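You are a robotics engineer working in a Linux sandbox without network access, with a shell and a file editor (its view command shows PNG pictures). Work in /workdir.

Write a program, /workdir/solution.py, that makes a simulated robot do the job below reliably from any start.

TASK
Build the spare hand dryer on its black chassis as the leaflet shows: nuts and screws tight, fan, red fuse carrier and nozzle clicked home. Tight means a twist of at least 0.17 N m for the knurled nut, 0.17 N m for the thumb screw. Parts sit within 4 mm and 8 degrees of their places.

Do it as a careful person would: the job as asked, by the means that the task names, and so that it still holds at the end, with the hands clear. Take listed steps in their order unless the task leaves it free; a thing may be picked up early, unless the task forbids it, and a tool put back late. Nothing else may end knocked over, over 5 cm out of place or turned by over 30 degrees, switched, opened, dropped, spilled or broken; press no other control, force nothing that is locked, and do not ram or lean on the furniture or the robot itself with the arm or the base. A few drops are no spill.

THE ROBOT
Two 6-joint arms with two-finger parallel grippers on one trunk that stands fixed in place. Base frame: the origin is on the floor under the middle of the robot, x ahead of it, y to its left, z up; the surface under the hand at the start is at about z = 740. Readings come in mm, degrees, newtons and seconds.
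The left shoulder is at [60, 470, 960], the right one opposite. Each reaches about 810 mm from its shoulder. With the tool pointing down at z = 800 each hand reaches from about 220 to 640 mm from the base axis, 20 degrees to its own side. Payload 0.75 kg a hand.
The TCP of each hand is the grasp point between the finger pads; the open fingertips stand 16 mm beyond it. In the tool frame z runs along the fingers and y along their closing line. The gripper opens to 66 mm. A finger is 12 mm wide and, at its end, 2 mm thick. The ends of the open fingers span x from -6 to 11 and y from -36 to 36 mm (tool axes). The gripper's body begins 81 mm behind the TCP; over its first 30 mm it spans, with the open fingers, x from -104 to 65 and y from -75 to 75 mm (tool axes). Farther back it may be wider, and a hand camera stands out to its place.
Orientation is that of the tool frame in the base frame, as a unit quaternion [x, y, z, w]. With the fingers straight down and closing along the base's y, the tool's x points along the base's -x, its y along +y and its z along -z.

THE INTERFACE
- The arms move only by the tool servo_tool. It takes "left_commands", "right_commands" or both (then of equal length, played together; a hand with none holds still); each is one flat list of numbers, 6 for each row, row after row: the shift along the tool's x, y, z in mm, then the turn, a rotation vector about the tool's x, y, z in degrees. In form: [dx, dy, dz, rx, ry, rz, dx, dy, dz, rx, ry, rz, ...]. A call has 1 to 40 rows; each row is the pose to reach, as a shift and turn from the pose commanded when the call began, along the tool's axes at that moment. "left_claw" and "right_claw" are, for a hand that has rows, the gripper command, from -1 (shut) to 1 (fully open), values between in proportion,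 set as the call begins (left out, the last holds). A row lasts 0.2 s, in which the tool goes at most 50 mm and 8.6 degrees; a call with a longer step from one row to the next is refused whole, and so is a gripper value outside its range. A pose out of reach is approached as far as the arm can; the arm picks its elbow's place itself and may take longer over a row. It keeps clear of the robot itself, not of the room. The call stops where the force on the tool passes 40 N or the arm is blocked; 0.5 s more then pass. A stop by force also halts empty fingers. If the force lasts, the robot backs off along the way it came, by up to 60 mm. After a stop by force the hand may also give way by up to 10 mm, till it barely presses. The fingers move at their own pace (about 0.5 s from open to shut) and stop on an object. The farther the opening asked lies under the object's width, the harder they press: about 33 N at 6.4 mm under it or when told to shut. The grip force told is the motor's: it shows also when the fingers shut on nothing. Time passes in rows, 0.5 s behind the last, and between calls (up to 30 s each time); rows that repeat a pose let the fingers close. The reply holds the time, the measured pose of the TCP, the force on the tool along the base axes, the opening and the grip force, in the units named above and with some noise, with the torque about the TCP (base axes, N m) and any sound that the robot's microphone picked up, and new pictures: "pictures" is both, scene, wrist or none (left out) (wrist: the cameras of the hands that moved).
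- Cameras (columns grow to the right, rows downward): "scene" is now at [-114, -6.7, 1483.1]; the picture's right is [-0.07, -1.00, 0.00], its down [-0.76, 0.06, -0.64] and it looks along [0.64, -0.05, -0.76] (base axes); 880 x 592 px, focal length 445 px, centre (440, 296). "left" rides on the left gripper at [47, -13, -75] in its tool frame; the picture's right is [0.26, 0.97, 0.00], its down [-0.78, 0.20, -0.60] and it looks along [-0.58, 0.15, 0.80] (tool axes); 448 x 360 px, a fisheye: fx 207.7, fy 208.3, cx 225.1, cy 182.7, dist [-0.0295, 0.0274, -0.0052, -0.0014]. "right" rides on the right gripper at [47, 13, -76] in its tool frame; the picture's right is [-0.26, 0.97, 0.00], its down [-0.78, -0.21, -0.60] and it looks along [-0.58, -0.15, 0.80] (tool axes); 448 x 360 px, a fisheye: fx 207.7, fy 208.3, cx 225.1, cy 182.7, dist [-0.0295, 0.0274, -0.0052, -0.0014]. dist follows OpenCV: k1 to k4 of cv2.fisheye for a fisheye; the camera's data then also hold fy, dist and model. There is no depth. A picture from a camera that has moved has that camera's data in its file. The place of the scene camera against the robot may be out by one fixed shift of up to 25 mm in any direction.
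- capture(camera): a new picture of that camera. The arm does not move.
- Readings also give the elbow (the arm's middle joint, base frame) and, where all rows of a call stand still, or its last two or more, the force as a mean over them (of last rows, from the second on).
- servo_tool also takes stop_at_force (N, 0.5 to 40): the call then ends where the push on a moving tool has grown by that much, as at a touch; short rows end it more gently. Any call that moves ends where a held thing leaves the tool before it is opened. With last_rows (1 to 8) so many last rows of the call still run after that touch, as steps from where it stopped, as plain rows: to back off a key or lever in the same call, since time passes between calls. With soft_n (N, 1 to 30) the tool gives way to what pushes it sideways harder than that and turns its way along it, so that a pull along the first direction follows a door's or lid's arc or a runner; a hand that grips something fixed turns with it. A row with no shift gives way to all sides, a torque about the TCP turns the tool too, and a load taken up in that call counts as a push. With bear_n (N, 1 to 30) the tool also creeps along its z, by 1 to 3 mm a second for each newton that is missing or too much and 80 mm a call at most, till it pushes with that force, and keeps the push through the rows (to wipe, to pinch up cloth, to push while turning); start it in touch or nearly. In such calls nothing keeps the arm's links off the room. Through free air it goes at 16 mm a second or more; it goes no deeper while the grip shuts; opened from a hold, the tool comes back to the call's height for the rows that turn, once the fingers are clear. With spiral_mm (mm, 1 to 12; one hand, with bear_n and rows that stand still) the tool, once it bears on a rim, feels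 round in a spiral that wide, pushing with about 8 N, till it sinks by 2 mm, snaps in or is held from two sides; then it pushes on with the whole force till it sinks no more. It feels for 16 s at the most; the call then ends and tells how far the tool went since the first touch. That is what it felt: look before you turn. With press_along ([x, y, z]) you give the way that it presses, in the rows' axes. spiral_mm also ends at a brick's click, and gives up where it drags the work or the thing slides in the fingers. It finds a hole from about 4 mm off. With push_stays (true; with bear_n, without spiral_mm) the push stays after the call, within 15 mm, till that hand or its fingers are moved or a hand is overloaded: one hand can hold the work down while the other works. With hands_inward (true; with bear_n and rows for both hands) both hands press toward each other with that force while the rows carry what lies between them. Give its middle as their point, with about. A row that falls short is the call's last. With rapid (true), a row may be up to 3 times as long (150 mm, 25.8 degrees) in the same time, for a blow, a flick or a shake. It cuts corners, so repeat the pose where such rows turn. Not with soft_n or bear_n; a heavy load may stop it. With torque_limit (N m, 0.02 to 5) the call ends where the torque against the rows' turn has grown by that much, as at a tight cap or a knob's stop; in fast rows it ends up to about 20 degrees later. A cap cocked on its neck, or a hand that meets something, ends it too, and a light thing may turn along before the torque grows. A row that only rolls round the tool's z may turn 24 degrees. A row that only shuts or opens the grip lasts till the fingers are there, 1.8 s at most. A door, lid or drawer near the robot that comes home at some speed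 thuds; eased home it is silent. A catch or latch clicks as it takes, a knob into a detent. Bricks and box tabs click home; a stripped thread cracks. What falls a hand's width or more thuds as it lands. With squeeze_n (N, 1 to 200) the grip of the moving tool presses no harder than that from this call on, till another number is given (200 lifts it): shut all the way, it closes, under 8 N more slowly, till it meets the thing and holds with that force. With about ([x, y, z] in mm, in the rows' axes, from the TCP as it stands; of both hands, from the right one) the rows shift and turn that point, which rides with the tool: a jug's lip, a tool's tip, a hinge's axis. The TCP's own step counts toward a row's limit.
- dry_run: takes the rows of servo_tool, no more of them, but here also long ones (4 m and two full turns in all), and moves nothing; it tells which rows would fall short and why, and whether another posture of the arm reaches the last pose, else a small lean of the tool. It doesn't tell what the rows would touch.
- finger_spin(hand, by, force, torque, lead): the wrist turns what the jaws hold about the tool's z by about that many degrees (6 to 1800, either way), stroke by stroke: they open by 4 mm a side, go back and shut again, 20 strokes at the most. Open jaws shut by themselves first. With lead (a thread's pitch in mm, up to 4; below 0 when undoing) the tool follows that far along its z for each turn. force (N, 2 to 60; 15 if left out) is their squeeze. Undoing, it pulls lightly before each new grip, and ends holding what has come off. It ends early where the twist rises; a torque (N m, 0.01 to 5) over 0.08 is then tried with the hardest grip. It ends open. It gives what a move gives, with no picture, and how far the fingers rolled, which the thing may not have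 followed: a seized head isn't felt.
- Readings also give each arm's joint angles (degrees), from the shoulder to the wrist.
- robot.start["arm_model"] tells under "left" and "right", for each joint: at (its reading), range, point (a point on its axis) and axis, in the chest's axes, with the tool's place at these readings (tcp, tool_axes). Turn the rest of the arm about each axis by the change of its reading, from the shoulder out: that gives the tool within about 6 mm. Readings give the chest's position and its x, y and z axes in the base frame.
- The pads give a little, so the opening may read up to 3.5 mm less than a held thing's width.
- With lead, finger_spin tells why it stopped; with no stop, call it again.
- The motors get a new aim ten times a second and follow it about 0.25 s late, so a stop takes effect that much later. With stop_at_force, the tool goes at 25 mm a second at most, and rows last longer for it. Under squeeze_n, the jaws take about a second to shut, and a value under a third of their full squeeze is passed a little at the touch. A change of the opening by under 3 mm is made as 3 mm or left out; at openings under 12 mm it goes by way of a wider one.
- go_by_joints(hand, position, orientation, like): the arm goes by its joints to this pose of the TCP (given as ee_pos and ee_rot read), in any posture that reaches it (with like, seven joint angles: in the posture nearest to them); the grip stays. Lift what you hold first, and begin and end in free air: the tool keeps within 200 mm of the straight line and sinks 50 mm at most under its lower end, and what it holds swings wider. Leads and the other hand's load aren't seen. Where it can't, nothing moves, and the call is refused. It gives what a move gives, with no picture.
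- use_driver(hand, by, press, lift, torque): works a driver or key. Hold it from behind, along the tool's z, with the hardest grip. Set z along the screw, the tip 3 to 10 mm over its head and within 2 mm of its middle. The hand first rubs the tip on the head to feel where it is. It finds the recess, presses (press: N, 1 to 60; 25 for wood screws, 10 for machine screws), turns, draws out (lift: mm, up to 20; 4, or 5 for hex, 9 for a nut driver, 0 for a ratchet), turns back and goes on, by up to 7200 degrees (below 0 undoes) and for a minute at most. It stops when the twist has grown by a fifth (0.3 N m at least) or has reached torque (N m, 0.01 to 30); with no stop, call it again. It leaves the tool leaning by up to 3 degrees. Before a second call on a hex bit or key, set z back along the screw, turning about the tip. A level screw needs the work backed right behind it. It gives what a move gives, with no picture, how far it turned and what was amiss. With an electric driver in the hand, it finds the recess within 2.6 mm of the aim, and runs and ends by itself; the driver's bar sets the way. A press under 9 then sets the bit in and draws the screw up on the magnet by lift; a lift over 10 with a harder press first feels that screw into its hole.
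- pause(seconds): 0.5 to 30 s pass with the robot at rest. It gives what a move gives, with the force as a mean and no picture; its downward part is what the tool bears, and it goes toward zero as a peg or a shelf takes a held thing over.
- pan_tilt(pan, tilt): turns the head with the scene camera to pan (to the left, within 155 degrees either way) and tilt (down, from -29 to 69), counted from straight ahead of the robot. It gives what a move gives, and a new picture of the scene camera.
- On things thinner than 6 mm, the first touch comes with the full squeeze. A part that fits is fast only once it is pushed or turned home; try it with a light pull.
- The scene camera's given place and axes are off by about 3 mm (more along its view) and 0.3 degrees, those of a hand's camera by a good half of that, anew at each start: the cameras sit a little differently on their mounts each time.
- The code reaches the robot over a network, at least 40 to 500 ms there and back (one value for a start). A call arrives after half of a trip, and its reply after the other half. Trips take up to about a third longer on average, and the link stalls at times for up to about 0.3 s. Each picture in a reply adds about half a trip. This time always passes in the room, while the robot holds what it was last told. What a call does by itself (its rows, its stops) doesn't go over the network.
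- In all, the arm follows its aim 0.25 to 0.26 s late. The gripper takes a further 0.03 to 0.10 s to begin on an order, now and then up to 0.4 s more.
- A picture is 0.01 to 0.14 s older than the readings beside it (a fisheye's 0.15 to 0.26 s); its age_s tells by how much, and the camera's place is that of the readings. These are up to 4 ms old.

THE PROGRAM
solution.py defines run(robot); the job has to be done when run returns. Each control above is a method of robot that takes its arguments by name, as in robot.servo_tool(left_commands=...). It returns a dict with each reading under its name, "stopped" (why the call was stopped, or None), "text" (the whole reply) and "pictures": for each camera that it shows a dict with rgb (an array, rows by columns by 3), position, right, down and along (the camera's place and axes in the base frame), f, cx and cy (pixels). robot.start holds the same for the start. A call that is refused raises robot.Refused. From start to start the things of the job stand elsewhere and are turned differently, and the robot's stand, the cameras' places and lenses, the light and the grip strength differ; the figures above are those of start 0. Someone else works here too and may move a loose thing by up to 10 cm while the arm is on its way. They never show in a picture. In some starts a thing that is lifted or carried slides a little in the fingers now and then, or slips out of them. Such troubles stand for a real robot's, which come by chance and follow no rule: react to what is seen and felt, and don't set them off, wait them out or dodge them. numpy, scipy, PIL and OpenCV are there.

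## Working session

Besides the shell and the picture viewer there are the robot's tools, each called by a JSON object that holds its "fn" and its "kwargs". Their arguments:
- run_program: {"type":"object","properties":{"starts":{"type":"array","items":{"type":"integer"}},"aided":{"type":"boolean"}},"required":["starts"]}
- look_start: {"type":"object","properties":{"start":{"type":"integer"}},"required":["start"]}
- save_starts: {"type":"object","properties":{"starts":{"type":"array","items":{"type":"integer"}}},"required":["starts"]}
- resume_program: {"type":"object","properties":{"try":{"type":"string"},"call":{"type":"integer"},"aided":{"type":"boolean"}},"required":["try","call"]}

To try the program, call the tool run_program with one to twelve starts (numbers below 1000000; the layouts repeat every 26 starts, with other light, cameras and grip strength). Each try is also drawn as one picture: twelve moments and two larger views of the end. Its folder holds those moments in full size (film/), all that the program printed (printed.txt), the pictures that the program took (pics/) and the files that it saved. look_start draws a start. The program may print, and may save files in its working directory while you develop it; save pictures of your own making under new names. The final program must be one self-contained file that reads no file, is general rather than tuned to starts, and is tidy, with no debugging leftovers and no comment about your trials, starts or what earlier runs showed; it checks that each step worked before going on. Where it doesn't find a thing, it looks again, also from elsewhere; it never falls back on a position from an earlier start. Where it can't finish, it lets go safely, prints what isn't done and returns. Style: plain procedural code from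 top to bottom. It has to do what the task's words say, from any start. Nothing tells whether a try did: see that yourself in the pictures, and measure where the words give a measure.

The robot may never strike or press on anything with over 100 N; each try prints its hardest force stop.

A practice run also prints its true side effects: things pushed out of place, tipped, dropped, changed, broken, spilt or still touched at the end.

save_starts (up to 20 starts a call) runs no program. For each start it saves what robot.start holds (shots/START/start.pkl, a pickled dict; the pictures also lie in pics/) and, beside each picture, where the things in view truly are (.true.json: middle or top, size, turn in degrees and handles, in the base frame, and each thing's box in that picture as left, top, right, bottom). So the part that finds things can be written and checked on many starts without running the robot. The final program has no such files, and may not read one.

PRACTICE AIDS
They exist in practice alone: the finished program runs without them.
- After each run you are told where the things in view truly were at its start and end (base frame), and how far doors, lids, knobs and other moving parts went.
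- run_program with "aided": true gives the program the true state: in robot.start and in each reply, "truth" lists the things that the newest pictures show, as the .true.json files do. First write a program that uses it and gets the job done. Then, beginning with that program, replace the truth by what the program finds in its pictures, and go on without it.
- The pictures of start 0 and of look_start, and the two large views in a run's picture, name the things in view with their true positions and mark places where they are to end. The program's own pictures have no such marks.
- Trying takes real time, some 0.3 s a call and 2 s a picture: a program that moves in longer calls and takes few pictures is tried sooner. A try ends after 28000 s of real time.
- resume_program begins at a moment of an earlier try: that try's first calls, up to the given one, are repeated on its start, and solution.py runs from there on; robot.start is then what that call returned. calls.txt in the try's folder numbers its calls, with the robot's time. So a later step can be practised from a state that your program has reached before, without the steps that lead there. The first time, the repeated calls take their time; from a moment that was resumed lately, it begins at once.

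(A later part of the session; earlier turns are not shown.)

```bash
cd /workdir; cat src/10_geometry.py src/50_arms.py src/55_kinds.py
```

```text
"""Builds the spare hand dryer on its chassis.

All places are in the world frame: the middle of the chassis on top of the grey board, x away
from the robot, y to its left, z up. Lengths are in mm, angles in degrees, poses 4 x 4 matrices.
"""
import cv2
import numpy as np
from scipy.spatial import ConvexHull
from scipy.spatial.transform import Rotation

EYE = np.eye(4)
inv = np.linalg.inv
norm = np.linalg.norm


# ---------------------------------------------------------------- geometry

def turn(axis, degrees):
    """Rotation about 'x', 'y' or 'z'; an array of angles gives an array of poses."""
    i, j = {'x': (1, 2), 'y': (2, 0), 'z': (0, 1)}[axis]
    pose = np.zeros(np.shape(degrees) + (4, 4)) + EYE
    pose[..., i, i] = pose[..., j, j] = np.cos(np.radians(degrees))
    pose[..., j, i] = np.sin(np.radians(degrees))
    pose[..., i, j] = -pose[..., j, i]
    return pose


def shift(x=0.0, y=0.0, z=0.0):
    offset = np.stack(np.broadcast_arrays(x, y, z), -1)
    pose = np.zeros(offset.shape[:-1] + (4, 4)) + EYE
    pose[..., :3, 3] = offset
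    return pose


def twist(vector):
    """The pose made of a shift and a rotation vector."""
    pose = shift(*vector[:3])
    pose[:3, :3] = Rotation.from_rotvec(vector[3:], degrees=True).as_matrix()
    return pose


def untwist(pose):
    spin = Rotation.from_matrix(pose[..., :3, :3]).as_rotvec(degrees=True)
    return np.concatenate([pose[..., :3, 3], spin], -1)


def nudge(pose, vector):
    """The pose shifted along, and turned on its spot about, the world's axes."""
    return shift(*pose[:3, 3]) @ twist(vector) @ shift(*-pose[:3, 3]) @ pose


def gap(pose, goal):
    """The nudge that takes a pose to the goal."""
    return np.r_[goal[:3, 3] - pose[:3, 3], untwist(goal @ inv(pose))[3:]]


def apply(pose, points):
    return np.asarray(points) @ np.swapaxes(pose[..., :3, :3], -1, -2) + pose[..., None, :3, 3]


def products(*factors):
    """Every product of one pose from each factor."""
    poses = EYE[None]
    for factor in factors:
        poses = (poses[:, None] @ np.reshape(factor, (-1, 4, 4))).reshape(-1, 4, 4)
    return poses


def grid(*ranges):
    return np.stack(np.meshgrid(*ranges, indexing='ij'), -1).reshape(-1, len(ranges))


def unit(vectors):
    return vectors / (norm(vectors, axis=-1, keepdims=True) + 1e-9)


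def angle_between(a, b):
    return np.degrees(np.arccos(np.clip((unit(np.asarray(a, float)) * unit(np.asarray(b, float))).sum(-1), -1, 1)))


# ---------------------------------------------------------------- the arms

# Joints here: waist, shoulder and elbow (both positive downward), forearm roll, wrist bend, tool roll.
UPPER_ARM, FOREARM, HAND_LENGTH = 305.9, 300.0, 199.7
JOINT_ZERO = np.array([0, 78.77, 11.22, 0, 0, 0])
JOINT_LOW = np.array([-120, -150, 16, -160, 9, -170])
JOINT_HIGH = np.array([120, -10, 160, 160, 120, 170])
# About how far a joint rests beyond its command, and how far either way of that its friction can hold it.
SAG = np.array([0, 1.0, 0.8, 0, 0, 0])
SAG_RANGE = np.array([0.6, 1.4, 1.1, 0.6, 0.6, 0.8])
PLAY = np.array([0.3, 0.82, 0.2, 0.1, 0.1, 0.2])
STIFFNESS = np.array([48, 275, 240, 30, 180, 15])   # N m a radian
# The robot's own body, from a shoulder: the front and the top of its platform, and the radius of the arm's base.
PLATFORM_FRONT, PLATFORM_TOP, BASE_RADIUS = 115, -125, 105
HAND_OUTLINE = np.vstack([surface_points(corners, 60)[::2] for corners in HAND_BODY + fingers(66, [FINGER_TIP])])
WIDEST = 66.0
PAD = np.array([4.0, 0.0, 12.0])

STATE = dict(robot=None, reading=None, origin=EYE, scene=None, clicked=False)
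ARMS = {}
PARTS = []


class Trouble(Exception):
    """A step did not go as it should."""


def call(control, **arguments):
    try:
        reply = getattr(STATE['robot'], control)(**arguments)
    except STATE['robot'].Refused as refusal:
        raise Trouble('the robot refused: %s' % refusal)
    if 'left_ee_pos' in reply:
        STATE['reading'] = reply
    if any(sound in str(reply.get('heard')) for sound in ('snap', 'click')):
        STATE['clicked'] = True
    return reply


def reading(arm, name):
    return np.array(STATE['reading'][arm['name'] + '_' + name], float)


def from_shoulder(q):
    q0, q1, q2, q3, q4, q5 = np.moveaxis(q, -1, 0)
    return (turn('z', q0) @ turn('y', q1) @ shift(UPPER_ARM) @ turn('y', q2) @ shift(FOREARM)
            @ turn('x', q3) @ turn('y', q4) @ turn('x', q5) @ shift(HAND_LENGTH) @ turn('y', 90))


def forward(arm, q):
    """The tool's pose in the base frame as the robot itself reckons it."""
    return shift(*arm['shoulder']) @ from_shoulder(q)


def shoulder_and_elbow(out, up):
    bend = np.arccos(np.clip((out ** 2 + up ** 2 - UPPER_ARM ** 2 - FOREARM ** 2) / (2 * UPPER_ARM * FOREARM), -1, 1))
    rise = np.arctan2(up, out) + np.arctan2(FOREARM * np.sin(bend), UPPER_ARM + FOREARM * np.cos(bend))
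    return np.degrees(-rise), np.degrees(bend)


def backward(arm, poses):
    x, y, z = np.moveaxis(poses[..., :3, 3] - HAND_LENGTH * poses[..., :3, 2] - arm['shoulder'], -1, 0)
    waist = np.degrees(np.arctan2(y, x))
    shoulder, elbow = shoulder_and_elbow(np.hypot(x, y), z)
    wrist = turn('y', -shoulder - elbow) @ turn('z', -waist) @ poses @ turn('y', -90)
    return np.stack([waist, shoulder, elbow, np.degrees(np.arctan2(wrist[..., 1, 0], -wrist[..., 2, 0])),
                     np.degrees(np.arccos(np.clip(wrist[..., 0, 0], -1, 1))),
                     np.degrees(np.arctan2(wrist[..., 0, 1], wrist[..., 0, 2]))], -1)


def jacobian(arm, q):
    """The tool's nudge for a degree of each joint."""
    pose = forward(arm, q)
    return np.array([gap(pose, moved) for moved in forward(arm, q + 0.01 * np.eye(6))]).T * 100


def joints(arm):
    """The measured joints, with the finer reading of the tool's place worked in."""
    q = (reading(arm, 'joint angles')[[0, 1, 3, 4, 5, 6]] - JOINT_ZERO) * arm['signs']
    return q + np.linalg.pinv(jacobian(arm, q)[:3]) @ (reading(arm, 'ee_pos') - forward(arm, q)[:3, 3])


def footing(arm, tuning):
    return shift(*-STATE['origin'][:3, 3]) @ shift(*arm['shoulder']) @ twist(tuning[6:12]) @ shift(*-arm['shoulder'])


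def tool_pose(arm, q=None, tuning=None):
    """Where the tool truly is in the world. The tuning holds the errors of the joints' zeros,
    of the arm's footing and of the camera's mount."""
    tuning = arm['tuning'] if tuning is None else tuning
    return footing(arm, tuning) @ forward(arm, (joints(arm) if q is None else q) + tuning[:6])


def solve(arm, poses):
    return backward(arm, inv(footing(arm, arm['tuning'])) @ poses) - arm['tuning'][:6]


def lean_for(arm, point):
    """How far each joint's command must lead for a point of the tool to press straight down with a newton."""
    heights = apply(tool_pose(arm, joints(arm) + np.r_[np.zeros((1, 6)), 0.01 * np.eye(6)]), point)[:, 0, 2]
    return np.degrees(np.degrees(heights[0] - heights[1:]) / 10 / STIFFNESS)


def body_room(q):
    """By how much the hand clears the robot's own body."""
    x, y, z = np.moveaxis(apply(from_shoulder(q), HAND_OUTLINE), -1, 0)
    return np.minimum(np.maximum(x - PLATFORM_FRONT, z - PLATFORM_TOP), np.hypot(x, y) - BASE_RADIUS).min(-1)


def leeway(q):
    """About how many degrees the joints are from the end of a range or from the robot's body; negative out of reach."""
    return np.minimum(np.minimum(q - JOINT_LOW, JOINT_HIGH - q).min(-1), body_room(q) / 3 - 5)


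def make_arm(name, start):
    side = 1 if name == 'left' else -1
    arm = dict(name=name, side=side, signs=np.array([-side, 1, 1, -side, 1, -side]), held=None, sightings=[], exact=False, stops=0,
               shoulder=np.array(start['chest position']).round() + (60, 470 * side, 0), tuning=np.zeros(18),
               sag=SAG)
    arm['mount'] = inv(forward(arm, joints(arm))) @ camera_pose(start['pictures'][name])
    arm['command'] = joints(arm) - arm['sag']
    return arm


def send(arm, commands, opening=None, **options):
    """Plays joint commands, one a row, and keeps track of the last command."""
    if opening is not None:
        options[arm['name'] + '_claw'] = float(np.clip(2 * opening / WIDEST - 1, -1, 1))
    for first in range(0, len(commands), 40):
        batch = np.array(commands[first:first + 40])
        rows = untwist(inv(forward(arm, arm['command'])) @ forward(arm, batch))
        reply = call('servo_tool', **{arm['name'] + '_commands': rows.ravel().tolist()}, **options)
        if reply['stopped'] or any('out of reach' in key for key in reply):
            arm.update(command=joints(arm) - arm['sag'], exact=False, stops=arm['stops'] + 1)
            raise Trouble('the %s arm was %s' % (arm['name'], reply['stopped'] or 'short of its goal'))
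        arm['command'] = batch[-1]
    return reply


def stay(arm, rows=1, opening=None, **options):
    return send(arm, [arm['command']] * rows, opening, **options)


def paced(arm, path, pace):
    """Cuts a joint path into rows of at most pace mm or degrees, with a soft start and end."""
    steps = np.linspace(0, len(path) - 1, 8 * len(path))
    path = np.column_stack([np.interp(steps, np.arange(len(path)), column) for column in np.transpose(path)])
    poses = forward(arm, path)
    moves = untwist(inv(poses[:-1]) @ poses[1:])
    efforts = [norm(moves[:, :3], axis=1) / pace, norm(moves[:, 3:], axis=1) / min(pace, 7.5), abs(np.diff(path, axis=0)).max(1) / 12]
    effort = np.r_[0, np.cumsum(np.max(efforts, 0) + 1e-9)]
    count = int(effort[-1] + 3)
    speeds = np.minimum(np.minimum(np.arange(1, count + 1) / 2, np.arange(count, 0, -1) / 3), 1)
    marks = np.cumsum(speeds) / speeds.sum() * effort[-1]
    return np.column_stack([np.interp(marks, effort, column) for column in path.T])


def glide(arm, legs, free=True, wait=0, **options):
    """Takes the joints along paths, each at its pace, after waiting so many rows. Each joint sags and sticks,
    so its command leads it by its play; in free air the sag is learnt anew from where the joint comes to rest."""
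    start = joints(arm)
    lead = np.clip(arm['command'] + arm['sag'] - start, -PLAY, PLAY)
    commands, last = [arm['command']] * (1 + wait), start
    for path, pace in legs:
        if len(legs) > 1 and abs(path - last).max() < 0.05:
            continue
        for q in paced(arm, np.vstack([last, path]), pace):
            lead = np.clip(lead + (q - last) * 20, -PLAY, PLAY)
            commands += in_rows(arm, commands[-1], q + lead - arm['sag'])
            last = q
        commands.append(commands[-1])
    send(arm, commands[1:] or commands, **options)
    if free:
        end = joints(arm)
        driven = (abs(lead) > 0.99 * PLAY) & (abs(end - start) > 0.06)
        trust = np.clip(abs(end - start).max() / 8, 0.5, 1)
        sag = arm['sag'] + driven * trust * (end + lead - arm['command'] - arm['sag'])
        arm['sag'] = np.clip(sag, SAG - SAG_RANGE, SAG + SAG_RANGE)


def in_rows(arm, command, following):
    """A step from one command to the next, in as many rows as it takes."""
    step = untwist(inv(forward(arm, command)) @ forward(arm, following))
    return list(np.linspace(command, following, int(max(norm(step[:3]) / 48, norm(step[3:]) / 8.4)) + 2)[1:])


def straight(arm, goal):
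    """The joint path that takes the tool to the goal along a line."""
    start = tool_pose(arm)
    whole = gap(start, goal)
    count = int(norm(whole[:3]) / 8 + norm(whole[3:]) / 4) + 1
    return solve(arm, np.array([nudge(start, whole * (k + 1) / count) for k in range(count)]))


def move(arm, goal, pace=25.0, **options):
    path = straight(arm, goal)
    if leeway(path).min() < -4.5:
        raise Trouble('the arm does not reach')
    glide(arm, [(path, pace)], **options)


def settle(arm, goal, within):
    """Brings the pads to where they are in the goal pose."""
    for _ in range(4):
        if norm(gap(tool_pose(arm) @ shift(*PAD), goal @ shift(*PAD)) * (1, 1, 0.7, 0.6, 0.6, 0.6)) < within:
            break
        move(arm, goal)


# ---------------------------------------------------------------- the kinds of parts

ROUND, HALVES = turn('z', np.arange(0, 360, 15)), turn('z', [0, 180])
UPRIGHT, FLAT, ON_END, UPSIDE_DOWN = EYE, turn('x', 90), turn('y', 90), turn('x', 180)
ACROSS = {'y': EYE, 'x': turn('z', 90), 'z': turn('x', 90), 'any': ROUND[:12]}


def distinct(poses, alike):
    """The poses without those that look like an earlier one."""
    kept = [poses[0]]
    for pose in poses:
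        if abs((np.array(kept)[:, None] @ alike - pose)[..., :3, :3]).max((2, 3)).min() > 0.08:
            kept.append(pose)
    return np.array(kept)


def make_kind(name, form, alike, rests, clue, holds, count=1, others=()):
    """alike: the moves that leave the part looking the same.
    rests: the ways it can be set down. others: further ways in which it may be found.
    clue: a colour that gives it away, at what height, and the radius of that patch.
    holds, the best first: where the pads take it, across which of its axes, and its width there."""
    low, high = form['corners'].min(0), form['corners'].max(0)
    radius = norm(form['corners'] - (low + high) / 2, axis=1).max()
    headings = turn('z', np.arange(0, 360, 15 if radius < 60 else 7.5))
    stands, lies = [distinct(products(headings, ways), alike) for ways in (rests, [*rests, *others])]
    swaps = products(shift(*(low + high) / 2), turn('y', [0, 90, 180, 270]), HALVES, shift(*-(low + high) / 2))
    swaps = [swap for swap in swaps if norm(apply(swap, form['corners']).min(0) - low) < 4 and abs(lies[:, 2, 2] - swap[2, 2]).min() < 0.1]
    grips, widths, flaws = [], [], []
    for rank, (point, axis, width) in enumerate(holds):
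        tools = products(shift(*point), ACROSS[axis], turn('y', np.arange(0, 360, 5)), HALVES, shift(*-PAD))
        hand = hand_points(width + 5)
        clear = np.array([max(depth_in(hull, apply(tool, hand)).max() for hull in form['hulls']) < -1.5 for tool in tools])
        grips += list(tools[clear])
        widths += [width] * clear.sum()
        flaws += [4 * rank] * clear.sum()
    return dict(name=name, form=form, alike=alike, spins=alike[alike[:, 2, 2] > 0], round=len(alike) >= len(ROUND),
                middle=(low + high) / 2, radius=radius, stands=stands, lies=lies, swaps=distinct(swaps, alike)[1:], clue=clue,
                points=np.vstack([surface_points(corners, 3 + radius / 8) for corners in form['solids']]),
                grips=np.array(grips), widths=np.array(widths), flaws=np.array([flaws, flaws], float), count=count)


def either_way_up(height):
    return products(ROUND, [EYE, shift(z=height) @ UPSIDE_DOWN])


BOX_RESTS = [UPRIGHT, FLAT, ON_END, UPSIDE_DOWN]
KINDS = {kind['name']: kind for kind in [
    make_kind('chassis', CHASSIS, EYE[None], [UPRIGHT], ('black', DECK, 60), []),
    make_kind('cover', COVER, EYE[None], [UPRIGHT], ('white', 92, 60), [((-36, 0, 98.5), 'x', 45)]),
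    make_kind('fuse carrier', FUSE, HALVES, BOX_RESTS, ('red', 10, 8),
              [((0, 0, 21), 'y', 14), ((0, 0, 19), 'x', 28), ((0, 0, 14), 'z', 28)]),
    make_kind('capacitor', CAPACITOR, ROUND, [UPRIGHT, ON_END, UPSIDE_DOWN], ('purple', 15, 8),
              [((0, 0, 40), 'y', 24), ((0, 0, 26), 'y', 24)]),
    make_kind('air filter', FILTER, HALVES, BOX_RESTS, ('blue', 30, 12),
              [((0, 0, 42), 'y', 16), ((0, 0, 28), 'x', 58), ((0, 0, 28), 'z', 56), ((0, 0, 44), 'x', 58)]),
    make_kind('sensor board', SENSOR, HALVES, [UPRIGHT, turn('x', 94)], ('green', 20, 12),
              [((0, 0, 43), 'y', 9), ((0, 0, 22), 'x', 56), ((0, 0, 44), 'x', 56)]),
    make_kind('fan wheel', FAN, ROUND, [UPRIGHT, ON_END, UPSIDE_DOWN], ('orange', 12, 20), [((0, 0, 6), 'y', 56), ((0, 0, 10), 'y', 56)]),
    make_kind('screw holder', HOLDER, HALVES, [UPRIGHT], ('wood', 14, 13), []),
    make_kind('heater cassette', HEATER, HALVES, BOX_RESTS, ('tan', 30, 14),
              [((0, 0, 42), 'y', 20), ((0, 0, 28), 'z', 56)]),
    make_kind('motor', MOTOR, EYE[None], [UPRIGHT], ('brass', 33, 4), [((0, 0, 18), 'any', 44)], others=turn('x', [90, -90])),
    make_kind('knurled nut', NUT, either_way_up(14), [UPRIGHT, ON_END], ('brass', 8, 9),
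              [((0, 0, 7.5), 'y', 23), ((0, 0, 7), 'z', 14)], count=2),
    make_kind('nozzle', NOZZLE, HALVES, [UPRIGHT], ('busy', 25, 20), [((0, 0, 13), 'any', 54)]),
    make_kind('thumb screw', SCREW, ROUND, [turn('y', 47), ON_END, UPSIDE_DOWN], ('dark', 13, 9),
              [((0, 0, 16.5), 'y', 24)], count=2, others=[UPRIGHT]),
    make_kind('motor mount', MOUNT, either_way_up(12), [UPRIGHT, ON_END], ('dark', 5, 8),
              [((0, 0, 6.5), 'y', 20), ((0, 0, 6), 'z', 12)], count=2)]}
```

```bash
cd /workdir; cat src/60_room.py src/70_looking.py
```

```text
# ---------------------------------------------------------------- keeping clear of things

MAP_CORNER = np.array([-450, -800])
MAP_SIZE = np.array([850, 1600])
TABLE = -9.0


def named(name):
    return [part for part in PARTS if part['kind']['name'] == name]


def things(skip=None):
    """The shape and the pose of all that stands on the board."""
    return [(part['kind']['form'], part['pose']) for part in PARTS if part is not skip and part['pose'] is not None]


def blockers(skip=None):
    return [hull for form, pose in things(skip) for hull in placed_hulls(form, pose)]


def relief(margin, skip=None):
    """The height of everything over the table, a mm a cell; all but the board is widened by a margin."""
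    heights = np.full(MAP_SIZE[::-1], TABLE, np.float32)
    bodies = [apply(pose, corners) for form, pose in things(skip) + [(BOARD, EYE), (BACKDROP, EYE)]
              for corners in form['solids']]
    for corners in sorted(bodies, key=lambda corners: corners[:, 2].max()):
        top = float(corners[:, 2].max())
        outline = cv2.convexHull((corners[:, :2] - MAP_CORNER).round().astype(np.int32))
        cv2.fillConvexPoly(heights, outline, top)
        cv2.polylines(heights, [outline], True, top, max(1, int(2 * margin) * (top > 1)))
    return heights


def hazards(margin, skip=None, floor=TABLE):
    """The relief, filled up to a floor, or to the height of the tallest part that lies nobody knows where."""
    lost = [2 * min(part['kind']['radius'], 62) for part in PARTS if part['pose'] is None and part is not skip]
    return np.maximum(relief(margin, skip), np.float32(max(lost + [floor])))


def height_at(heights, points):
    cells = np.clip(points[..., :2] + (0.5 - MAP_CORNER).astype(np.float32), 0, MAP_SIZE - 1).astype(np.int32)
    return heights[cells[..., 1], cells[..., 0]]


def headroom(heights, poses, points):
    """For each pose, by how much the nearest of the points stays above the relief."""
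    rooms = []
    for batch in np.array_split(poses.astype(np.float32), len(poses) // 300 + 1):
        placed = apply(batch, points.astype(np.float32))
        rooms.append((placed[..., 2] - height_at(heights, placed)).min(1, initial=1e3))
    return np.concatenate(rooms)


def load_points(arm):
    """Points over the hand and over what it holds."""
    points = hand_points(reading(arm, 'opening'))
    if arm['held'] is None:
        return points
    return np.vstack([points, apply(arm['hold'], arm['held']['kind']['points'])])


def raised(arm, q, height):
    """The joints with the tool so much higher; where it cannot stay as it is, with the wrist higher and drawn in."""
    higher = backward(arm, shift(z=height) @ forward(arm, q))
    if leeway(higher) > min(leeway(q), 0) - 1 and abs(higher - q)[3:].max() < 60:
        return higher
    bends = np.radians([q[1], q[1] + q[2]])
    out, up = np.cos(bends) @ (UPPER_ARM, FOREARM), height - np.sin(bends) @ (UPPER_ARM, FOREARM)
    return np.r_[q[0], shoulder_and_elbow(min(out, np.sqrt(594 ** 2 - up ** 2)), up), q[3:]]


def column(arm, q, heights, points):
    """The joint path straight up from q till the points are clear of the relief."""
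    pose = tool_pose(arm, q)
    rise = max(0, 18 - headroom(heights, pose[None], points)[0])
    path = solve(arm, shift(z=np.linspace(0, rise, int(rise / 8) + 2)) @ pose)
    ends = (abs(np.diff(path, axis=0)).max(1) > 25) | (leeway(path[1:]) < min(leeway(q) - 0.5, -3))
    path = path[:np.r_[ends, True].argmax() + 1]
    missing = rise + pose[2, 3] - tool_pose(arm, path[-1])[2, 3]
    return path if missing < 5 else np.vstack([path, raised(arm, path[-1], missing)])


def travel(arm, goal, **options):
    """Goes to the goal joints: straight up out of what is near, over the lowest arch that clears
    everything, the more the farther from its ends, and straight down."""
    heights, points = hazards(12, arm['held'], 25), load_points(arm)
    up, down = column(arm, joints(arm), heights, points), column(arm, goal, heights, points)[::-1]
    best = np.inf, None
    for rise, drop in sorted(grid(*[[0, 30, 70, 120, 190, 270]] * 2), key=sum):
        corners = [up[-1], raised(arm, up[-1], rise), raised(arm, down[0], drop), down[0]]
        path = np.vstack([np.linspace(a, b, int(abs(a - b).max() / 1.5) + 2) for a, b in zip(corners, corners[1:])])
        poses = tool_pose(arm, path)
        rooms = np.minimum(headroom(heights, poses, points), body_room(path))
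        covered = np.r_[0, np.cumsum(norm(np.diff(poses[:, :3, 3], axis=0), axis=1))]
        wanted = np.minimum(np.minimum(rooms[0] + covered / 6, rooms[-1] + (covered[-1] - covered) / 6), 36) - 4
        lack = np.square(np.maximum(wanted - rooms, 0)).sum()
        if lack < best[0] - 20:
            best = lack, path
        if lack < 20:
            break
    glide(arm, [(up, 15), (best[1], 40 if arm['held'] is None else 30)], **options)
    if abs(down[0] - down[-1]).max() > 0.2:
        glide(arm, [(down, 12)])


def parking_joints(arm):
    return np.array([8 * arm['side'], -97, 100, 0, 87, 0])


def park(arm):
    """Takes the arm aside. There it is given a known command, if a stop has left that in doubt."""
    if abs(joints(arm) - parking_joints(arm)).max() > 5:
        travel(arm, parking_joints(arm))
    if not arm['exact']:
        pose = forward(arm, parking_joints(arm))
        call('go_by_joints', hand=arm['name'], position=pose[:3, 3].tolist(),
             orientation=Rotation.from_matrix(pose[:3, :3]).as_quat().tolist())
        arm.update(command=parking_joints(arm), sag=SAG, exact=True)


def use(arm):
    """Parks the other arm, to give this one (or the scene camera) the whole table."""
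    for other in ARMS.values():
        if other is not arm:
            park(other)

# ---------------------------------------------------------------- taking pictures, and tuning the arms by them

# Standard deviations: of the tuning before any picture, and of what it leaves open in each picture.
TUNING_SPREAD = np.r_[[2.5] * 6, 25, 25, 10, 0.2, 0.2, 0.5, [0.4] * 3, [0.2] * 3]
JITTER = np.array([0.5, 0.5, 0.5, 0.12, 0.12, 0.12])


def hand_camera(arm, q, tuning):
    return tool_pose(arm, q, tuning) @ arm['mount'] @ twist(tuning[12:])


def camera_slopes(arm, q, tuning):
    """The hand camera's nudge for a unit of each tuning value."""
    pose = hand_camera(arm, q, tuning)
    return np.array([gap(pose, hand_camera(arm, q, tuning + step)) for step in 0.01 * np.eye(18)]).T * 100


def lever(point):
    """Turns a nudge about the point into the same motion about the world's origin."""
    return np.block([[np.eye(3), np.radians(np.cross(np.eye(3), point))], [np.zeros((3, 3)), np.eye(3)]])


def retune(arm):
    """Finds the tuning that best explains where the chassis was seen from."""
    for _ in range(3):
        normal, pull = np.diag(TUNING_SPREAD ** -2.0), -arm['tuning'] / TUNING_SPREAD ** 2
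        for q, seen, weight in arm['sightings']:
            slopes, miss = camera_slopes(arm, q, arm['tuning']), gap(hand_camera(arm, q, arm['tuning']), seen)
            normal, pull = normal + slopes.T @ weight @ slopes, pull + slopes.T @ weight @ miss
        arm['tuning'] = arm['tuning'] + np.linalg.solve(normal, pull)
    arm['doubt'] = inv(normal)


def snap(arm):
    """A view from a hand's camera, placed by the arm's joints."""
    picture = stay(arm, 2, pictures='wrist')['pictures'][arm['name']]
    q = joints(arm)
    view = make_view(picture, hand_camera(arm, q, arm['tuning']))
    view.update(hand=arm['name'], q=q, tool=tool_pose(arm, q))
    if arm['held'] is not None:
        arm['held']['pose'] = view['tool'] @ arm['hold']
    blank_out(view, dict(solids=fingers(reading(arm, 'opening'))), view['tool'])
    balance(view, blockers())
    return view


def spread_seen(view, pose, looseness=2.0):
    """The covariance of the nudge by which a thing at this pose may seem off in a hand's view."""
    arm = ARMS[view['hand']]
    slopes, carry = camera_slopes(arm, view['q'], arm['tuning']), lever(view['pose'][:3, 3] - pose[:3, 3])
    return carry @ (slopes @ arm['doubt'] @ slopes.T + np.diag((looseness * JITTER) ** 2)) @ carry.T


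def learn_from(arm, view):
    """Mends the arm's tuning by where the view shows the chassis, if it shows enough of it."""
    spread, guess = spread_seen(view, EYE, 1), EYE
    reach = min(3 * np.sqrt(spread.diagonal()[:2].max()), 60)
    if reach > 8:
        turns = products(shift(z=np.array([-15, 0, 15])), turn('z', [-6, -3, 0, 3, 6]))
        guess = slide(CHASSIS, turns, [view], reach, max(2, reach / 15))[0]
    radii = (8, 6, 5, 4, 3, 3, 2, 2) if reach > 8 else (5, 4, 3, 2, 2)
    seen, information, matched, length = fit(CHASSIS, guess, [view], spread, radii, EYE)
    if matched > max(150, 0.35 * length):
        camera = inv(seen) @ view['pose']
        carry = lever(camera[:3, 3])
        covariance = inv(carry.T @ information @ carry + 1e-6 * np.eye(6)) + np.diag(JITTER ** 2)
        arm['sightings'].append((view['q'], camera, inv(covariance)))
        retune(arm)


def viewpoints(arm, target, distances, lift=12, room=25):
    """Joints from which the camera sees the target, lift degrees above the picture's middle,
    and the directions from the target to the camera."""
    around = np.arange(0, 360, 24)
    eyes = products(shift(*target), turn('z', around), turn('y', [8, 22, 36, 50]), turn('z', around),
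                    shift(z=np.array(distances)), turn('x', 180))
    poses = eyes @ inv(arm['mount'] @ turn('x', lift))
    q = solve(arm, poses)
    good = np.nonzero((leeway(q) > 3) & (poses[:, 2, 2] < -0.4))[0]
    good = good[headroom(hazards(room), poses[good], hand_points(WIDEST)[::2]) > room]
    return q[good], eyes[good, :3, 3]


def look(target, distance, others=(), steep=0.6, lift=12, skip=None):
    """A view of the target by the hand that has one most easily, from above and from another
    side than the other views."""
    best, hulls = None, blockers(skip)
    for arm in ARMS.values():
        q, eyes = viewpoints(arm, target, distance * np.array([1, 1.25, 1.6, 2.3]), lift, 18)
        costs = (steep * angle_between(eyes - target, (0, 0, 1)) + 60 * norm(eyes - target, axis=1) / distance
                 + 0.06 * abs(q - joints(arm)).sum(1))
        for side in [(0, 0, 3), (9, 9, 3), (-9, -9, 3), (9, -9, 3), (-9, 9, 3)]:
            costs += 20 * hidden(eyes, target + side, hulls)
        for view in others:
            costs += 1.5 * np.maximum(45 - angle_between(eyes - target, view['pose'][:3, 3] - target), 0)
        if len(q) and (best is None or costs.min() < best[0]):
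            best = costs.min(), arm, q[costs.argmin()]
    if best is None:
        raise Trouble('no hand can see the place')
    _, arm, q = best
    use(arm)
    travel(arm, q)
    return snap(arm)


def find_mount(arm):
    """Mends the camera's place on the hand by the look of the open fingertips."""
    picture = stay(arm, pictures='wrist')['pictures'][arm['name']]
    view, opening = make_view(picture, arm['mount']), reading(arm, 'opening')
    view['clear'][:] = 0
    for tip in project(view, np.array([(5, opening / 2, 12), (5, -opening / 2, 12)])):
        cv2.circle(view['clear'], tuple(tip.astype(int)), 42, 1, -1)
    form = shape(*[solid(corners, 'black', 2) for corners in fingers(opening, [FINGER_TIP])])
    guess = slide(form, [EYE], [view], 6, 1)[0]
    pose, _, matched, length = fit(form, guess, [view], [2, 2, 2, 0.05, 0.05, 0.05], (5, 4, 3, 2, 2, 2), EYE)
    if matched > 0.5 * length:
        arm['mount'] = inv(pose) @ arm['mount']
    return matched > 0.5 * length


def calibrate(arm):
    """Looks at the chassis from postures as unlike as can be, till the arm's errors are known."""
    use(arm)
    retune(arm)
    for _ in range(4):
        if find_mount(arm):
            break
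        travel(arm, joints(arm) + (-6 * arm['side'], 0, 0, 0, 0, 25))
    options, eyes = viewpoints(arm, (-10, 0, DECK), [250, 310], lift=28, room=20)
    if len(options) < 12:
        raise Trouble('the chassis is out of the %s hand\'s sight' % arm['name'])
    novelty = 100 - angle_between(eyes, (0, 0, 1)) - 0.2 * abs(options[:, 3:] - joints(arm)[3:]).sum(1)
    for count in range(12):
        q = options[novelty.argmax()]
        distance = norm((options - q) * (2, 1.5, 1, 0.7, 1, 0.35), axis=1)
        novelty = np.minimum(novelty, distance) if count else distance
        travel(arm, q)
        learn_from(arm, snap(arm))
        if len(arm['sightings']) >= 7:
            return
    raise Trouble('the %s hand\'s camera does not make out the chassis' % arm['name'])


def scene_view():
    use(None)
    picture = call('capture', camera='scene')['pictures']['scene']
    view = make_view(picture, inv(STATE['origin']) @ camera_pose(picture))
    balance(view, blockers())
    return view


def find_chassis():
    """Sets the world's origin where the scene camera sees the chassis."""
    for pan, tilt in [(-4, 48), (12, 52), (-20, 44)]:
        call('pan_tilt', pan=pan, tilt=tilt)
        view = scene_view()
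        view['white'] = np.percentile(view['rgb'], 90, axis=(0, 1))
        guesses = [shift(x, y) for x, y in grid([-120, 0, 120], [-240, -120, 0, 120, 240])]
        for guess in slide(CHASSIS, guesses, [view], 60, 4)[:3]:
            pose, _, matched, length = fit(CHASSIS, guess, [view], [20, 20, 5, 0.3, 0.3, 1])
            if matched > 0.4 * length:
                STATE['origin'] = STATE['origin'] @ shift(*pose[:3, 3])
                return
    raise Trouble('the chassis is not to be seen')


def wake(robot):
    STATE.update(robot=robot, reading=robot.start, origin=shift(520, 0, 749))
    PARTS[:] = [dict(kind=kind, pose=None, placed=False, home=False, flaws=kind['flaws'].copy(), turns=0, twists=[])
                for kind in KINDS.values() for _ in range(kind['count'])]
    named('chassis')[0].update(pose=EYE, placed=True, home=True)
    for name in ('left', 'right'):
        ARMS[name] = make_arm(name, robot.start)
    for arm in ARMS.values():
        glide(arm, [(parking_joints(arm)[None], 40)])
```

```bash
cd /workdir; cat src/75_finding.py src/80_planning.py
```

```text
# ---------------------------------------------------------------- finding the parts

SEARCH_X, SEARCH_Y = np.arange(-236, 181, 3), np.arange(-400, 456, 3)
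SURE = 0.45
RIVALS = {'motor mount': 'thumb screw', 'thumb screw': 'motor mount'}


def middle_of(kind, pose):
    return apply(pose, kind['middle'])[0]


def misfit(kind, pose, goal):
    """How far, and by how many degrees, a part is from a goal, or from any pose that looks the same."""
    between = (inv(goal @ kind['alike']) @ pose)[:, :3, :3]
    if kind['round']:
        angle = np.arccos(min(between[:, 2, 2].max(), 1))
    else:
        angle = np.arccos(np.clip((np.trace(between, axis1=1, axis2=2).max() - 1) / 2, -1, 1))
    return norm(middle_of(kind, pose) - middle_of(kind, goal)), np.degrees(angle)


def without_known(views):
    """The views with the known things blanked out, but for the holder, in which screws may stand."""
    views = [dict(view, clear=view['clear'].copy(), hues={}) for view in views]
    for view in views:
        for form, pose in things():
            if form is not HOLDER:
                blank_out(view, form, pose, 2)
    return views


def focus(views, spot, radius, skip=None):
    """The views that show a spot, each with the things that may hide some of what lies there."""
    cloud = spot + grid(*[np.linspace(-radius, radius, 5)] * 3)
    cloud[:, 2] = np.maximum(cloud[:, 2], 1)
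    hulls, shown = blockers(skip), []
    for view in views:
        eye = view['pose'][:3, 3]
        view = dict(view, blockers=[hull for hull in hulls if hidden(cloud, eye, [hull]).any()])
        share = (sample(view['clear'], project(view, cloud)) * ~hidden(cloud, eye, view['blockers'])).mean()
        if share > 0.15:
            shown.append((share * view['focal'][0] / norm(eye - spot), view))
    return [view for _, view in sorted(shown, key=lambda entry: -entry[0])]


def clues(kind, views):
    """The spots where most views show the kind's telling colour and no known thing lies, the likeliest first."""
    colour, height, radius = kind['clue']
    points = grid(SEARCH_X, SEARCH_Y, [height]).reshape(len(SEARCH_X), len(SEARCH_Y), 3)
    total, weights = np.zeros(points.shape[:2]), np.full(points.shape[:2], 0.3)
    for view in views:
        pixels, eye = project(view, points), view['pose'][:3, 3]
        weight = (view['focal'][0] / norm(points - eye, axis=2)) ** 2
        total += weight * sample(likeness(view, colour), pixels) / COLOURS.get(colour, [1])[0]
        weights += weight * sample(view['clear'], pixels)
    likely = cv2.GaussianBlur((total - 0.3) / weights, (0, 0), radius / 5)
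    ground = height_at(relief(1), points)
    free = (ground < 1) | (abs(ground - 14) < 1.2) & (kind['form'] is SCREW)
    peaks = np.nonzero(free & (likely >= cv2.dilate(likely * free - ~free, np.ones((7, 7)))))
    return points[peaks][np.argsort(-likely[peaks])]


def resting_poses(kind, spot, heights):
    """The ways a part may lie at a spot: flat, or leaning where the ground falls away. Also how much the ground varies."""
    ring = grid(*[np.linspace(-1, 1, 9)] * 2, [0]) * (min(kind['radius'], 32) + 3)
    ground = np.minimum(height_at(heights, spot + ring), DECK + 2)
    lies = kind['lies']
    if np.ptp(ground) > 3 and kind['radius'] < 60:
        downhill = np.degrees(np.arctan2(*(-(ground - ground.mean()) @ ring)[1::-1]))
        lies = products(turn('z', downhill), turn('y', [0, 17, 34]), turn('z', -downhill), lies)
    poses = shift(*spot[:2]) @ lies @ shift(*-kind['middle'])
    lowest = apply(poses, kind['form']['corners'])[..., 2].min(1)
    rises = -headroom(np.minimum(heights, DECK + 2), poses, kind['points'])
    level = abs(lies[:, 2, :3]).max(1) > 0.99
    sunk = [(shift(z=floor - lowest) @ poses)[level & (rises + lowest > floor + 3)] for floor in (TABLE, 0) if floor >= ground.min()]
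    poses = np.vstack([shift(z=rises) @ poses] + sunk)
    return poses, np.ptp(ground)


def tidy(kind, pose):
    """The pose raised if it sinks a little into the ground, and a round part's spun so that its y axis is level.
    One that looks the same either way up has its top upward or, if it has toppled off the board, away from that."""
    sunk = np.array([TABLE, 0]) - apply(pose, kind['form']['corners'])[:, 2].min()
    pose = shift(z=sunk[sunk < 3.5].max(initial=0)) @ pose
    if not kind['round']:
        return pose
    top = unit(pose[:3, 3] - np.clip(pose[:3, 3], (-180, -365, -ANY), (110, 365, ANY))) + (0, 0, 1)
    pose = max(pose @ kind['alike'], key=lambda alike: alike[:3, 2] @ top)
    return pose @ turn('z', np.degrees(np.arctan2(pose[2, 1], pose[2, 0])))


def examine(kind, spot, views, reach, skip=None):
    """The pose in which a part of this kind best suits the views around a spot, how well it does,
    and by how much better than when turned some other way."""
    views, form = focus(views, spot, reach + kind['radius'], skip)[:5], kind['form']
    if not views:
        return -1, 0, None
    heights = relief(0, skip)
    hulls = [hull for other, pose in things(skip) if other is not HOLDER for hull in placed_hulls(other, pose)]
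    poses, uneven = resting_poses(kind, spot, heights)
    spread = [5, 5, 4, 10, 10, 10] if uneven > 3 else [5, 5, 1, 1, 1, 10]

    def tried(seed):
        pose, _, matched, length = fit(form, seed, views, spread, (7, 5, 4, 3, 2, 2))
        afloat = np.clip(headroom(heights, pose[None], kind['points'])[0] / 3 - 1, 0, 1)
        buried = np.mean(np.max([depth_in(hull, apply(pose, kind['points'])) for hull in hulls], 0) > 3)
        return suits(form, pose, views)[0][0] + matched - (0.4 + afloat) * length - 4 * buried * (length + 60), length, pose

    found = [tried(seed) for seed in slide(form, poses, views, reach, reach / 6)[:5 if kind['radius'] > 20 else 10]]
    best = max(found, key=lambda entry: entry[0])[2]
    found += [tried(best @ swap) for swap in kind['swaps']]
    score, length, pose = max(found, key=lambda entry: entry[0])
    others = [entry[0] for entry in found if misfit(kind, entry[2], pose)[1] > 20]
    return score / (length + 60), (score - max(others, default=0)) / min(length + 60, 600), tidy(kind, pose)


def work():
    """The part by which the work is seen: the chassis, till the cover hides it."""
    return [part for part in named('chassis') + named('cover') if part['home']][-1]


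def overview():
    """Views of the whole table: the scene camera's, and the hands' from above."""
    views = [scene_view()]
    base, base_pose = work()['kind']['form'], work()['pose']
    seen, _, matched, length = fit(base, base_pose, views, [4, 4, 4, 0.2, 0.2, 0.2])
    if matched > 0.4 * length:
        views[0]['pose'] = base_pose @ inv(seen) @ views[0]['pose']
    for x, y in [(60, -170), (60, -330), (-140, -330), (-140, -170), (-160, -30),
                 (-150, 110), (-140, 240), (-130, 380), (50, 380), (60, 260), (60, 140)]:
        views.append(look(np.array([x, y, 10.0]), 230, steep=1.5, lift=15))
    return views


def guesses(kind, views, searched=()):
    """Poses where the views may show a part of this kind, the likeliest first."""
    views, found = without_known(views), []
    spots = [spot for spot in clues(kind, views) if all(norm(spot[:2] - other[:2]) > 12 for other in searched)]
    for spot in spots[:8]:
        if all(norm(spot[:2] - middle_of(kind, pose)[:2]) > 12 for _, pose in found):
            quality, _, pose = examine(kind, spot, views, max(6 + kind['radius'] / 3, kind['radius'] - 70))
            if quality > 0.1:
                found.append((quality, pose))
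            if quality > SURE + 0.2:
                break
    return [pose for _, pose in sorted(found, key=lambda entry: -entry[0])]


def inspect(part, spot):
    """Looks closely at a spot from several sides, till it is clear how the part lies there, or that it does not."""
    kind, views = part['kind'], []
    while len(views) < 5:
        views.append(look(spot, 110 + 1.3 * kind['radius'], views, 0.15, 12 + kind['radius'] / 8, part))
        if len(views) > 1:
            quality, margin, pose = examine(kind, spot, views, 9 + kind['radius'] / 6, part)
            print('  inspect', kind['name'], spot.round(), len(views), round(quality, 2), round(margin, 2))
            if quality > SURE and margin > 0.12 or quality < 0.15 and len(views) > 2:
                break
    if quality < SURE - 0.1:
        return False
    if kind['name'] in RIVALS and examine(KINDS[RIVALS[kind['name']]], spot, views, 9, part)[0] > quality:
        return False
    part['pose'] = pose
    return True


def find(part, views):
    """Finds a part wherever the views hint at it; failing that, in new views."""
    part['pose'], searched = None, []
    for _ in range(3):
        for pose in guesses(part['kind'], views or overview(), searched)[:4]:
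            part['pose'] = pose
            searched.append(middle_of(part['kind'], pose))
            if inspect(part, searched[-1]):
                return
            part['pose'] = None
        views = None
    raise Trouble('the %s is not to be found' % part['kind']['name'])


def take_stock():
    """Places every part roughly, so that the hands can go low, and then makes sure of each."""
    views, loose = overview(), [part for part in PARTS if not part['home']]
    STATE['scene'] = views[0]['tone']
    for part in loose:
        part['pose'] = next(iter(guesses(part['kind'], views)), None)
    for part in sorted(loose, key=lambda part: 0 if part['pose'] is None else -part['pose'][1, 3]):
        if part['pose'] is None or not inspect(part, middle_of(part['kind'], part['pose'])):
            part['pose'] = None
    for part in loose:
        if part['pose'] is None:
            find(part, views)


def watch(doubtful=None):
    """Finds anew the part in doubt, and every loose one whose place has changed in the scene camera's picture."""
    view, spots = scene_view(), []
    change = norm(cv2.GaussianBlur(view['tone'] - STATE['scene'], (0, 0), 1), axis=2) / view['white'].mean()
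    STATE['scene'] = view['tone']
    for part in PARTS:
        if part['pose'] is None:
            spots.append((part, None))
        elif not part['placed']:
            pixels = project(view, apply(part['pose'], part['kind']['points']))
            if part is doubtful or (sample(change, pixels) > 0.15).mean() > 0.2:
                print('  watch', part['kind']['name'], round((sample(change, pixels) > 0.15).mean(), 2))
                spots.append((part, middle_of(part['kind'], part['pose'])))
                part['pose'] = None
    for part, spot in spots:
        if spot is not None:
            inspect(part, spot)
    for part, _ in spots:
        if part['pose'] is None:
            find(part, [view])


# ---------------------------------------------------------------- choosing how to take a part

NEVER = 1e4
TRANSFER = 100
OPEN_BY = 14
TOUCH = -0.5


def opening_for(width):
    return min(width + OPEN_BY, WIDEST)


def tool_costs(arm, tools, opening, maps, slant=3, rise=30):
    """What it costs the arm to be at each tool pose, in tilt, in stretch and in lack of room. The maps are
    reliefs with a narrow and with a wide margin; slant is how far the closing line may be from level,
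    and rise how far the tool must be able to go straight up."""
    tilt = angle_between(tools[:, :3, 2], (0, 0, -1))
    costs = np.full(len(tools), NEVER)
    good = np.nonzero((tilt < 68) & (abs(tools[:, 2, 1]) < np.sin(np.radians(slant))))[0]
    good = good[headroom(maps[0], tools[good], hand_points(opening)[::15]) > TOUCH]
    q = solve(arm, tools[good])
    room = np.minimum(leeway(q), leeway(solve(arm, shift(z=rise) @ tools[good])) + 2)
    good, room, elbow = good[room > 1], room[room > 1], q[room > 1, 2]
    tight, wide = [headroom(heights, tools[good], hand_points(opening)) for heights in maps]
    costs[good] = (0.3 * tilt[good] + 0.8 * np.maximum(tilt[good] - 45, 0) + 60 * abs(tools[good, 2, 1])
                   + 3 * np.maximum(12 - room, 0) + 3 * np.maximum(32 - elbow, 0)
                   + 8 * np.maximum(2.5 - tight, 0) + 25 * (wide < 0) + NEVER * (tight < TOUCH))
    return costs


def grasps(arm, kind, pose, maps, slant=3, seated=False):
    """For each grip on a part at this pose: the cost of the arm's best way to hold it so, and the
    look-alike of the pose that goes with it. In its seat a screw needs room to be turned a little."""
    alikes = pose @ kind['spins']
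    tools = alikes[:, None] @ kind['grips']
    costs, rise = np.empty(tools.shape[:2]), 100 if seated and kind['form'] is COVER else 30
    for width in set(kind['widths']):
        chosen = tools[:, kind['widths'] == width]
        found = tool_costs(arm, chosen.reshape(-1, 4, 4), opening_for(width), maps, slant, rise)
        costs[:, kind['widths'] == width] = found.reshape(chosen.shape[:2])
    if seated:
        tilt = angle_between(tools[..., :3, 2], (0, 0, -1))
        costs += 0.3 * tilt + 5 * np.maximum(tilt - 32, 0)
    if seated and kind['form'] is SCREW:
        costs = np.maximum(costs, np.roll(costs, 1, axis=0))
    return costs.min(0), alikes[costs.argmin(0)]


def free_spots(part, shunned, count=7):
    """Places on the board, well apart, with room to set the part down: those far from the shunned
    points, or if there are none, those that both arms reach."""
    room = cv2.distanceTransform((abs(relief(0, part)) < 1).astype(np.uint8), cv2.DIST_L2, 5)
    spots = grid(np.arange(-190, 121, 10), np.arange(-370, 371, 10), [0])
    spare = height_at(room, spots) - np.clip(36, 0.65 * part['kind']['radius'], part['kind']['radius'])
    if shunned:
        worth = np.min([norm(spots - point, axis=1) for point in shunned], 0).clip(0, 260) - 0.3 * norm(spots - part['pose'][:3, 3], axis=1)
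    else:
        worth = -np.max([norm((spots + STATE['origin'][:3, 3] - arm['shoulder'])[:, :2], axis=1) for arm in ARMS.values()], 0)
    worth, chosen = np.where(spare > 3, worth + 2 * np.minimum(spare, 30), -NEVER), []
    while len(chosen) < count and worth.max() > -NEVER:
        chosen.append(spots[worth.argmax()])
        worth[norm(spots - chosen[-1], axis=1) < 20 + 12 * len(chosen)] = -NEVER
    return np.reshape(chosen, (-1, 3))


def stages(part, shunned=()):
    """The poses in which the part can be set down, and a cost for how easily it tips or rolls there."""
    kind = part['kind']
    lies = kind['stands'] @ shift(*-kind['middle'])
    corners = apply(lies, kind['form']['corners'])
    lowest = corners[..., 2].min(1)
    feet = np.where(corners[..., 2:] < lowest[:, None, None] + 1, corners[..., :2] @ ROUND[:, :2, 0].T, -1)
    risks = np.minimum(-8 * lowest / np.maximum(feet.max(1).min(1), 0.1), 60)
    spots = free_spots(part, shunned)
    poses = products(shift(*spots.T), shift(z=-lowest) @ lies)
    clear, roomy = [abs(height_at(relief(margin, part), apply(poses, kind['points']))).max(1) < 1 for margin in (6, 16)]
    risks = np.tile(risks, len(spots)) + 20 * ~roomy
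    for point in shunned:
        risks += np.maximum(200 - norm(apply(poses, kind['points']) - point, axis=2).min(1), 0)
    return poses[clear], risks[clear]


def ways(part, poses, **options):
    """For each pose and for each arm's every grip: the cost of holding the part so, and the look-alike of the pose."""
    maps = relief(3, part), relief(9, part)
    found = [grasps(arm, part['kind'], pose, maps, **options) for pose in poses for arm in ARMS.values()]
    costs, alikes = [np.array([entry[k] for entry in found]) for k in (0, 1)]
    size = len(poses), part['flaws'].size
    return costs.reshape(size) + part['flaws'].ravel(), alikes.reshape(*size, 4, 4)


def plan(part, seat=None, shunned=()):
    """The first transfer of the cheapest way to the seat, which may lead over stages where the part is set
    down and taken anew; without a seat, away from the shunned points. Returns the whole cost, the arm, the grip,
    the look-alike of the part's pose to take it at, the pose to bring it to, and whether that is the seat."""
    starts, start_poses = ways(part, part['pose'][None], slant=36)
    ends, end_poses = ways(part, [] if seat is None else [seat], seated=True)
    onward = ends
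    if seat is None or (starts + ends).min() > 0.8 * TRANSFER and max(starts.min(), ends.min()) < NEVER:
        poses, risks = stages(part, shunned)
        stops, stop_poses = ways(part, poses)
        end_poses = np.vstack([end_poses, stop_poses])
        for _ in range(3):
            remaining = risks + (0 if seat is None else TRANSFER + (stops + onward.min(0)).min(1))
            onward = np.vstack([ends, stops + remaining[:, None]])
    if not len(onward):
        return (NEVER,) + (None,) * 5
    end, way = np.unravel_index((starts + onward).argmin(), onward.shape)
    side, grip = np.unravel_index(way, part['flaws'].shape)
    return starts[0, way] + onward[end, way], list(ARMS.values())[side], grip, start_poses[0, way], end_poses[end, way], end < len(ends)
```

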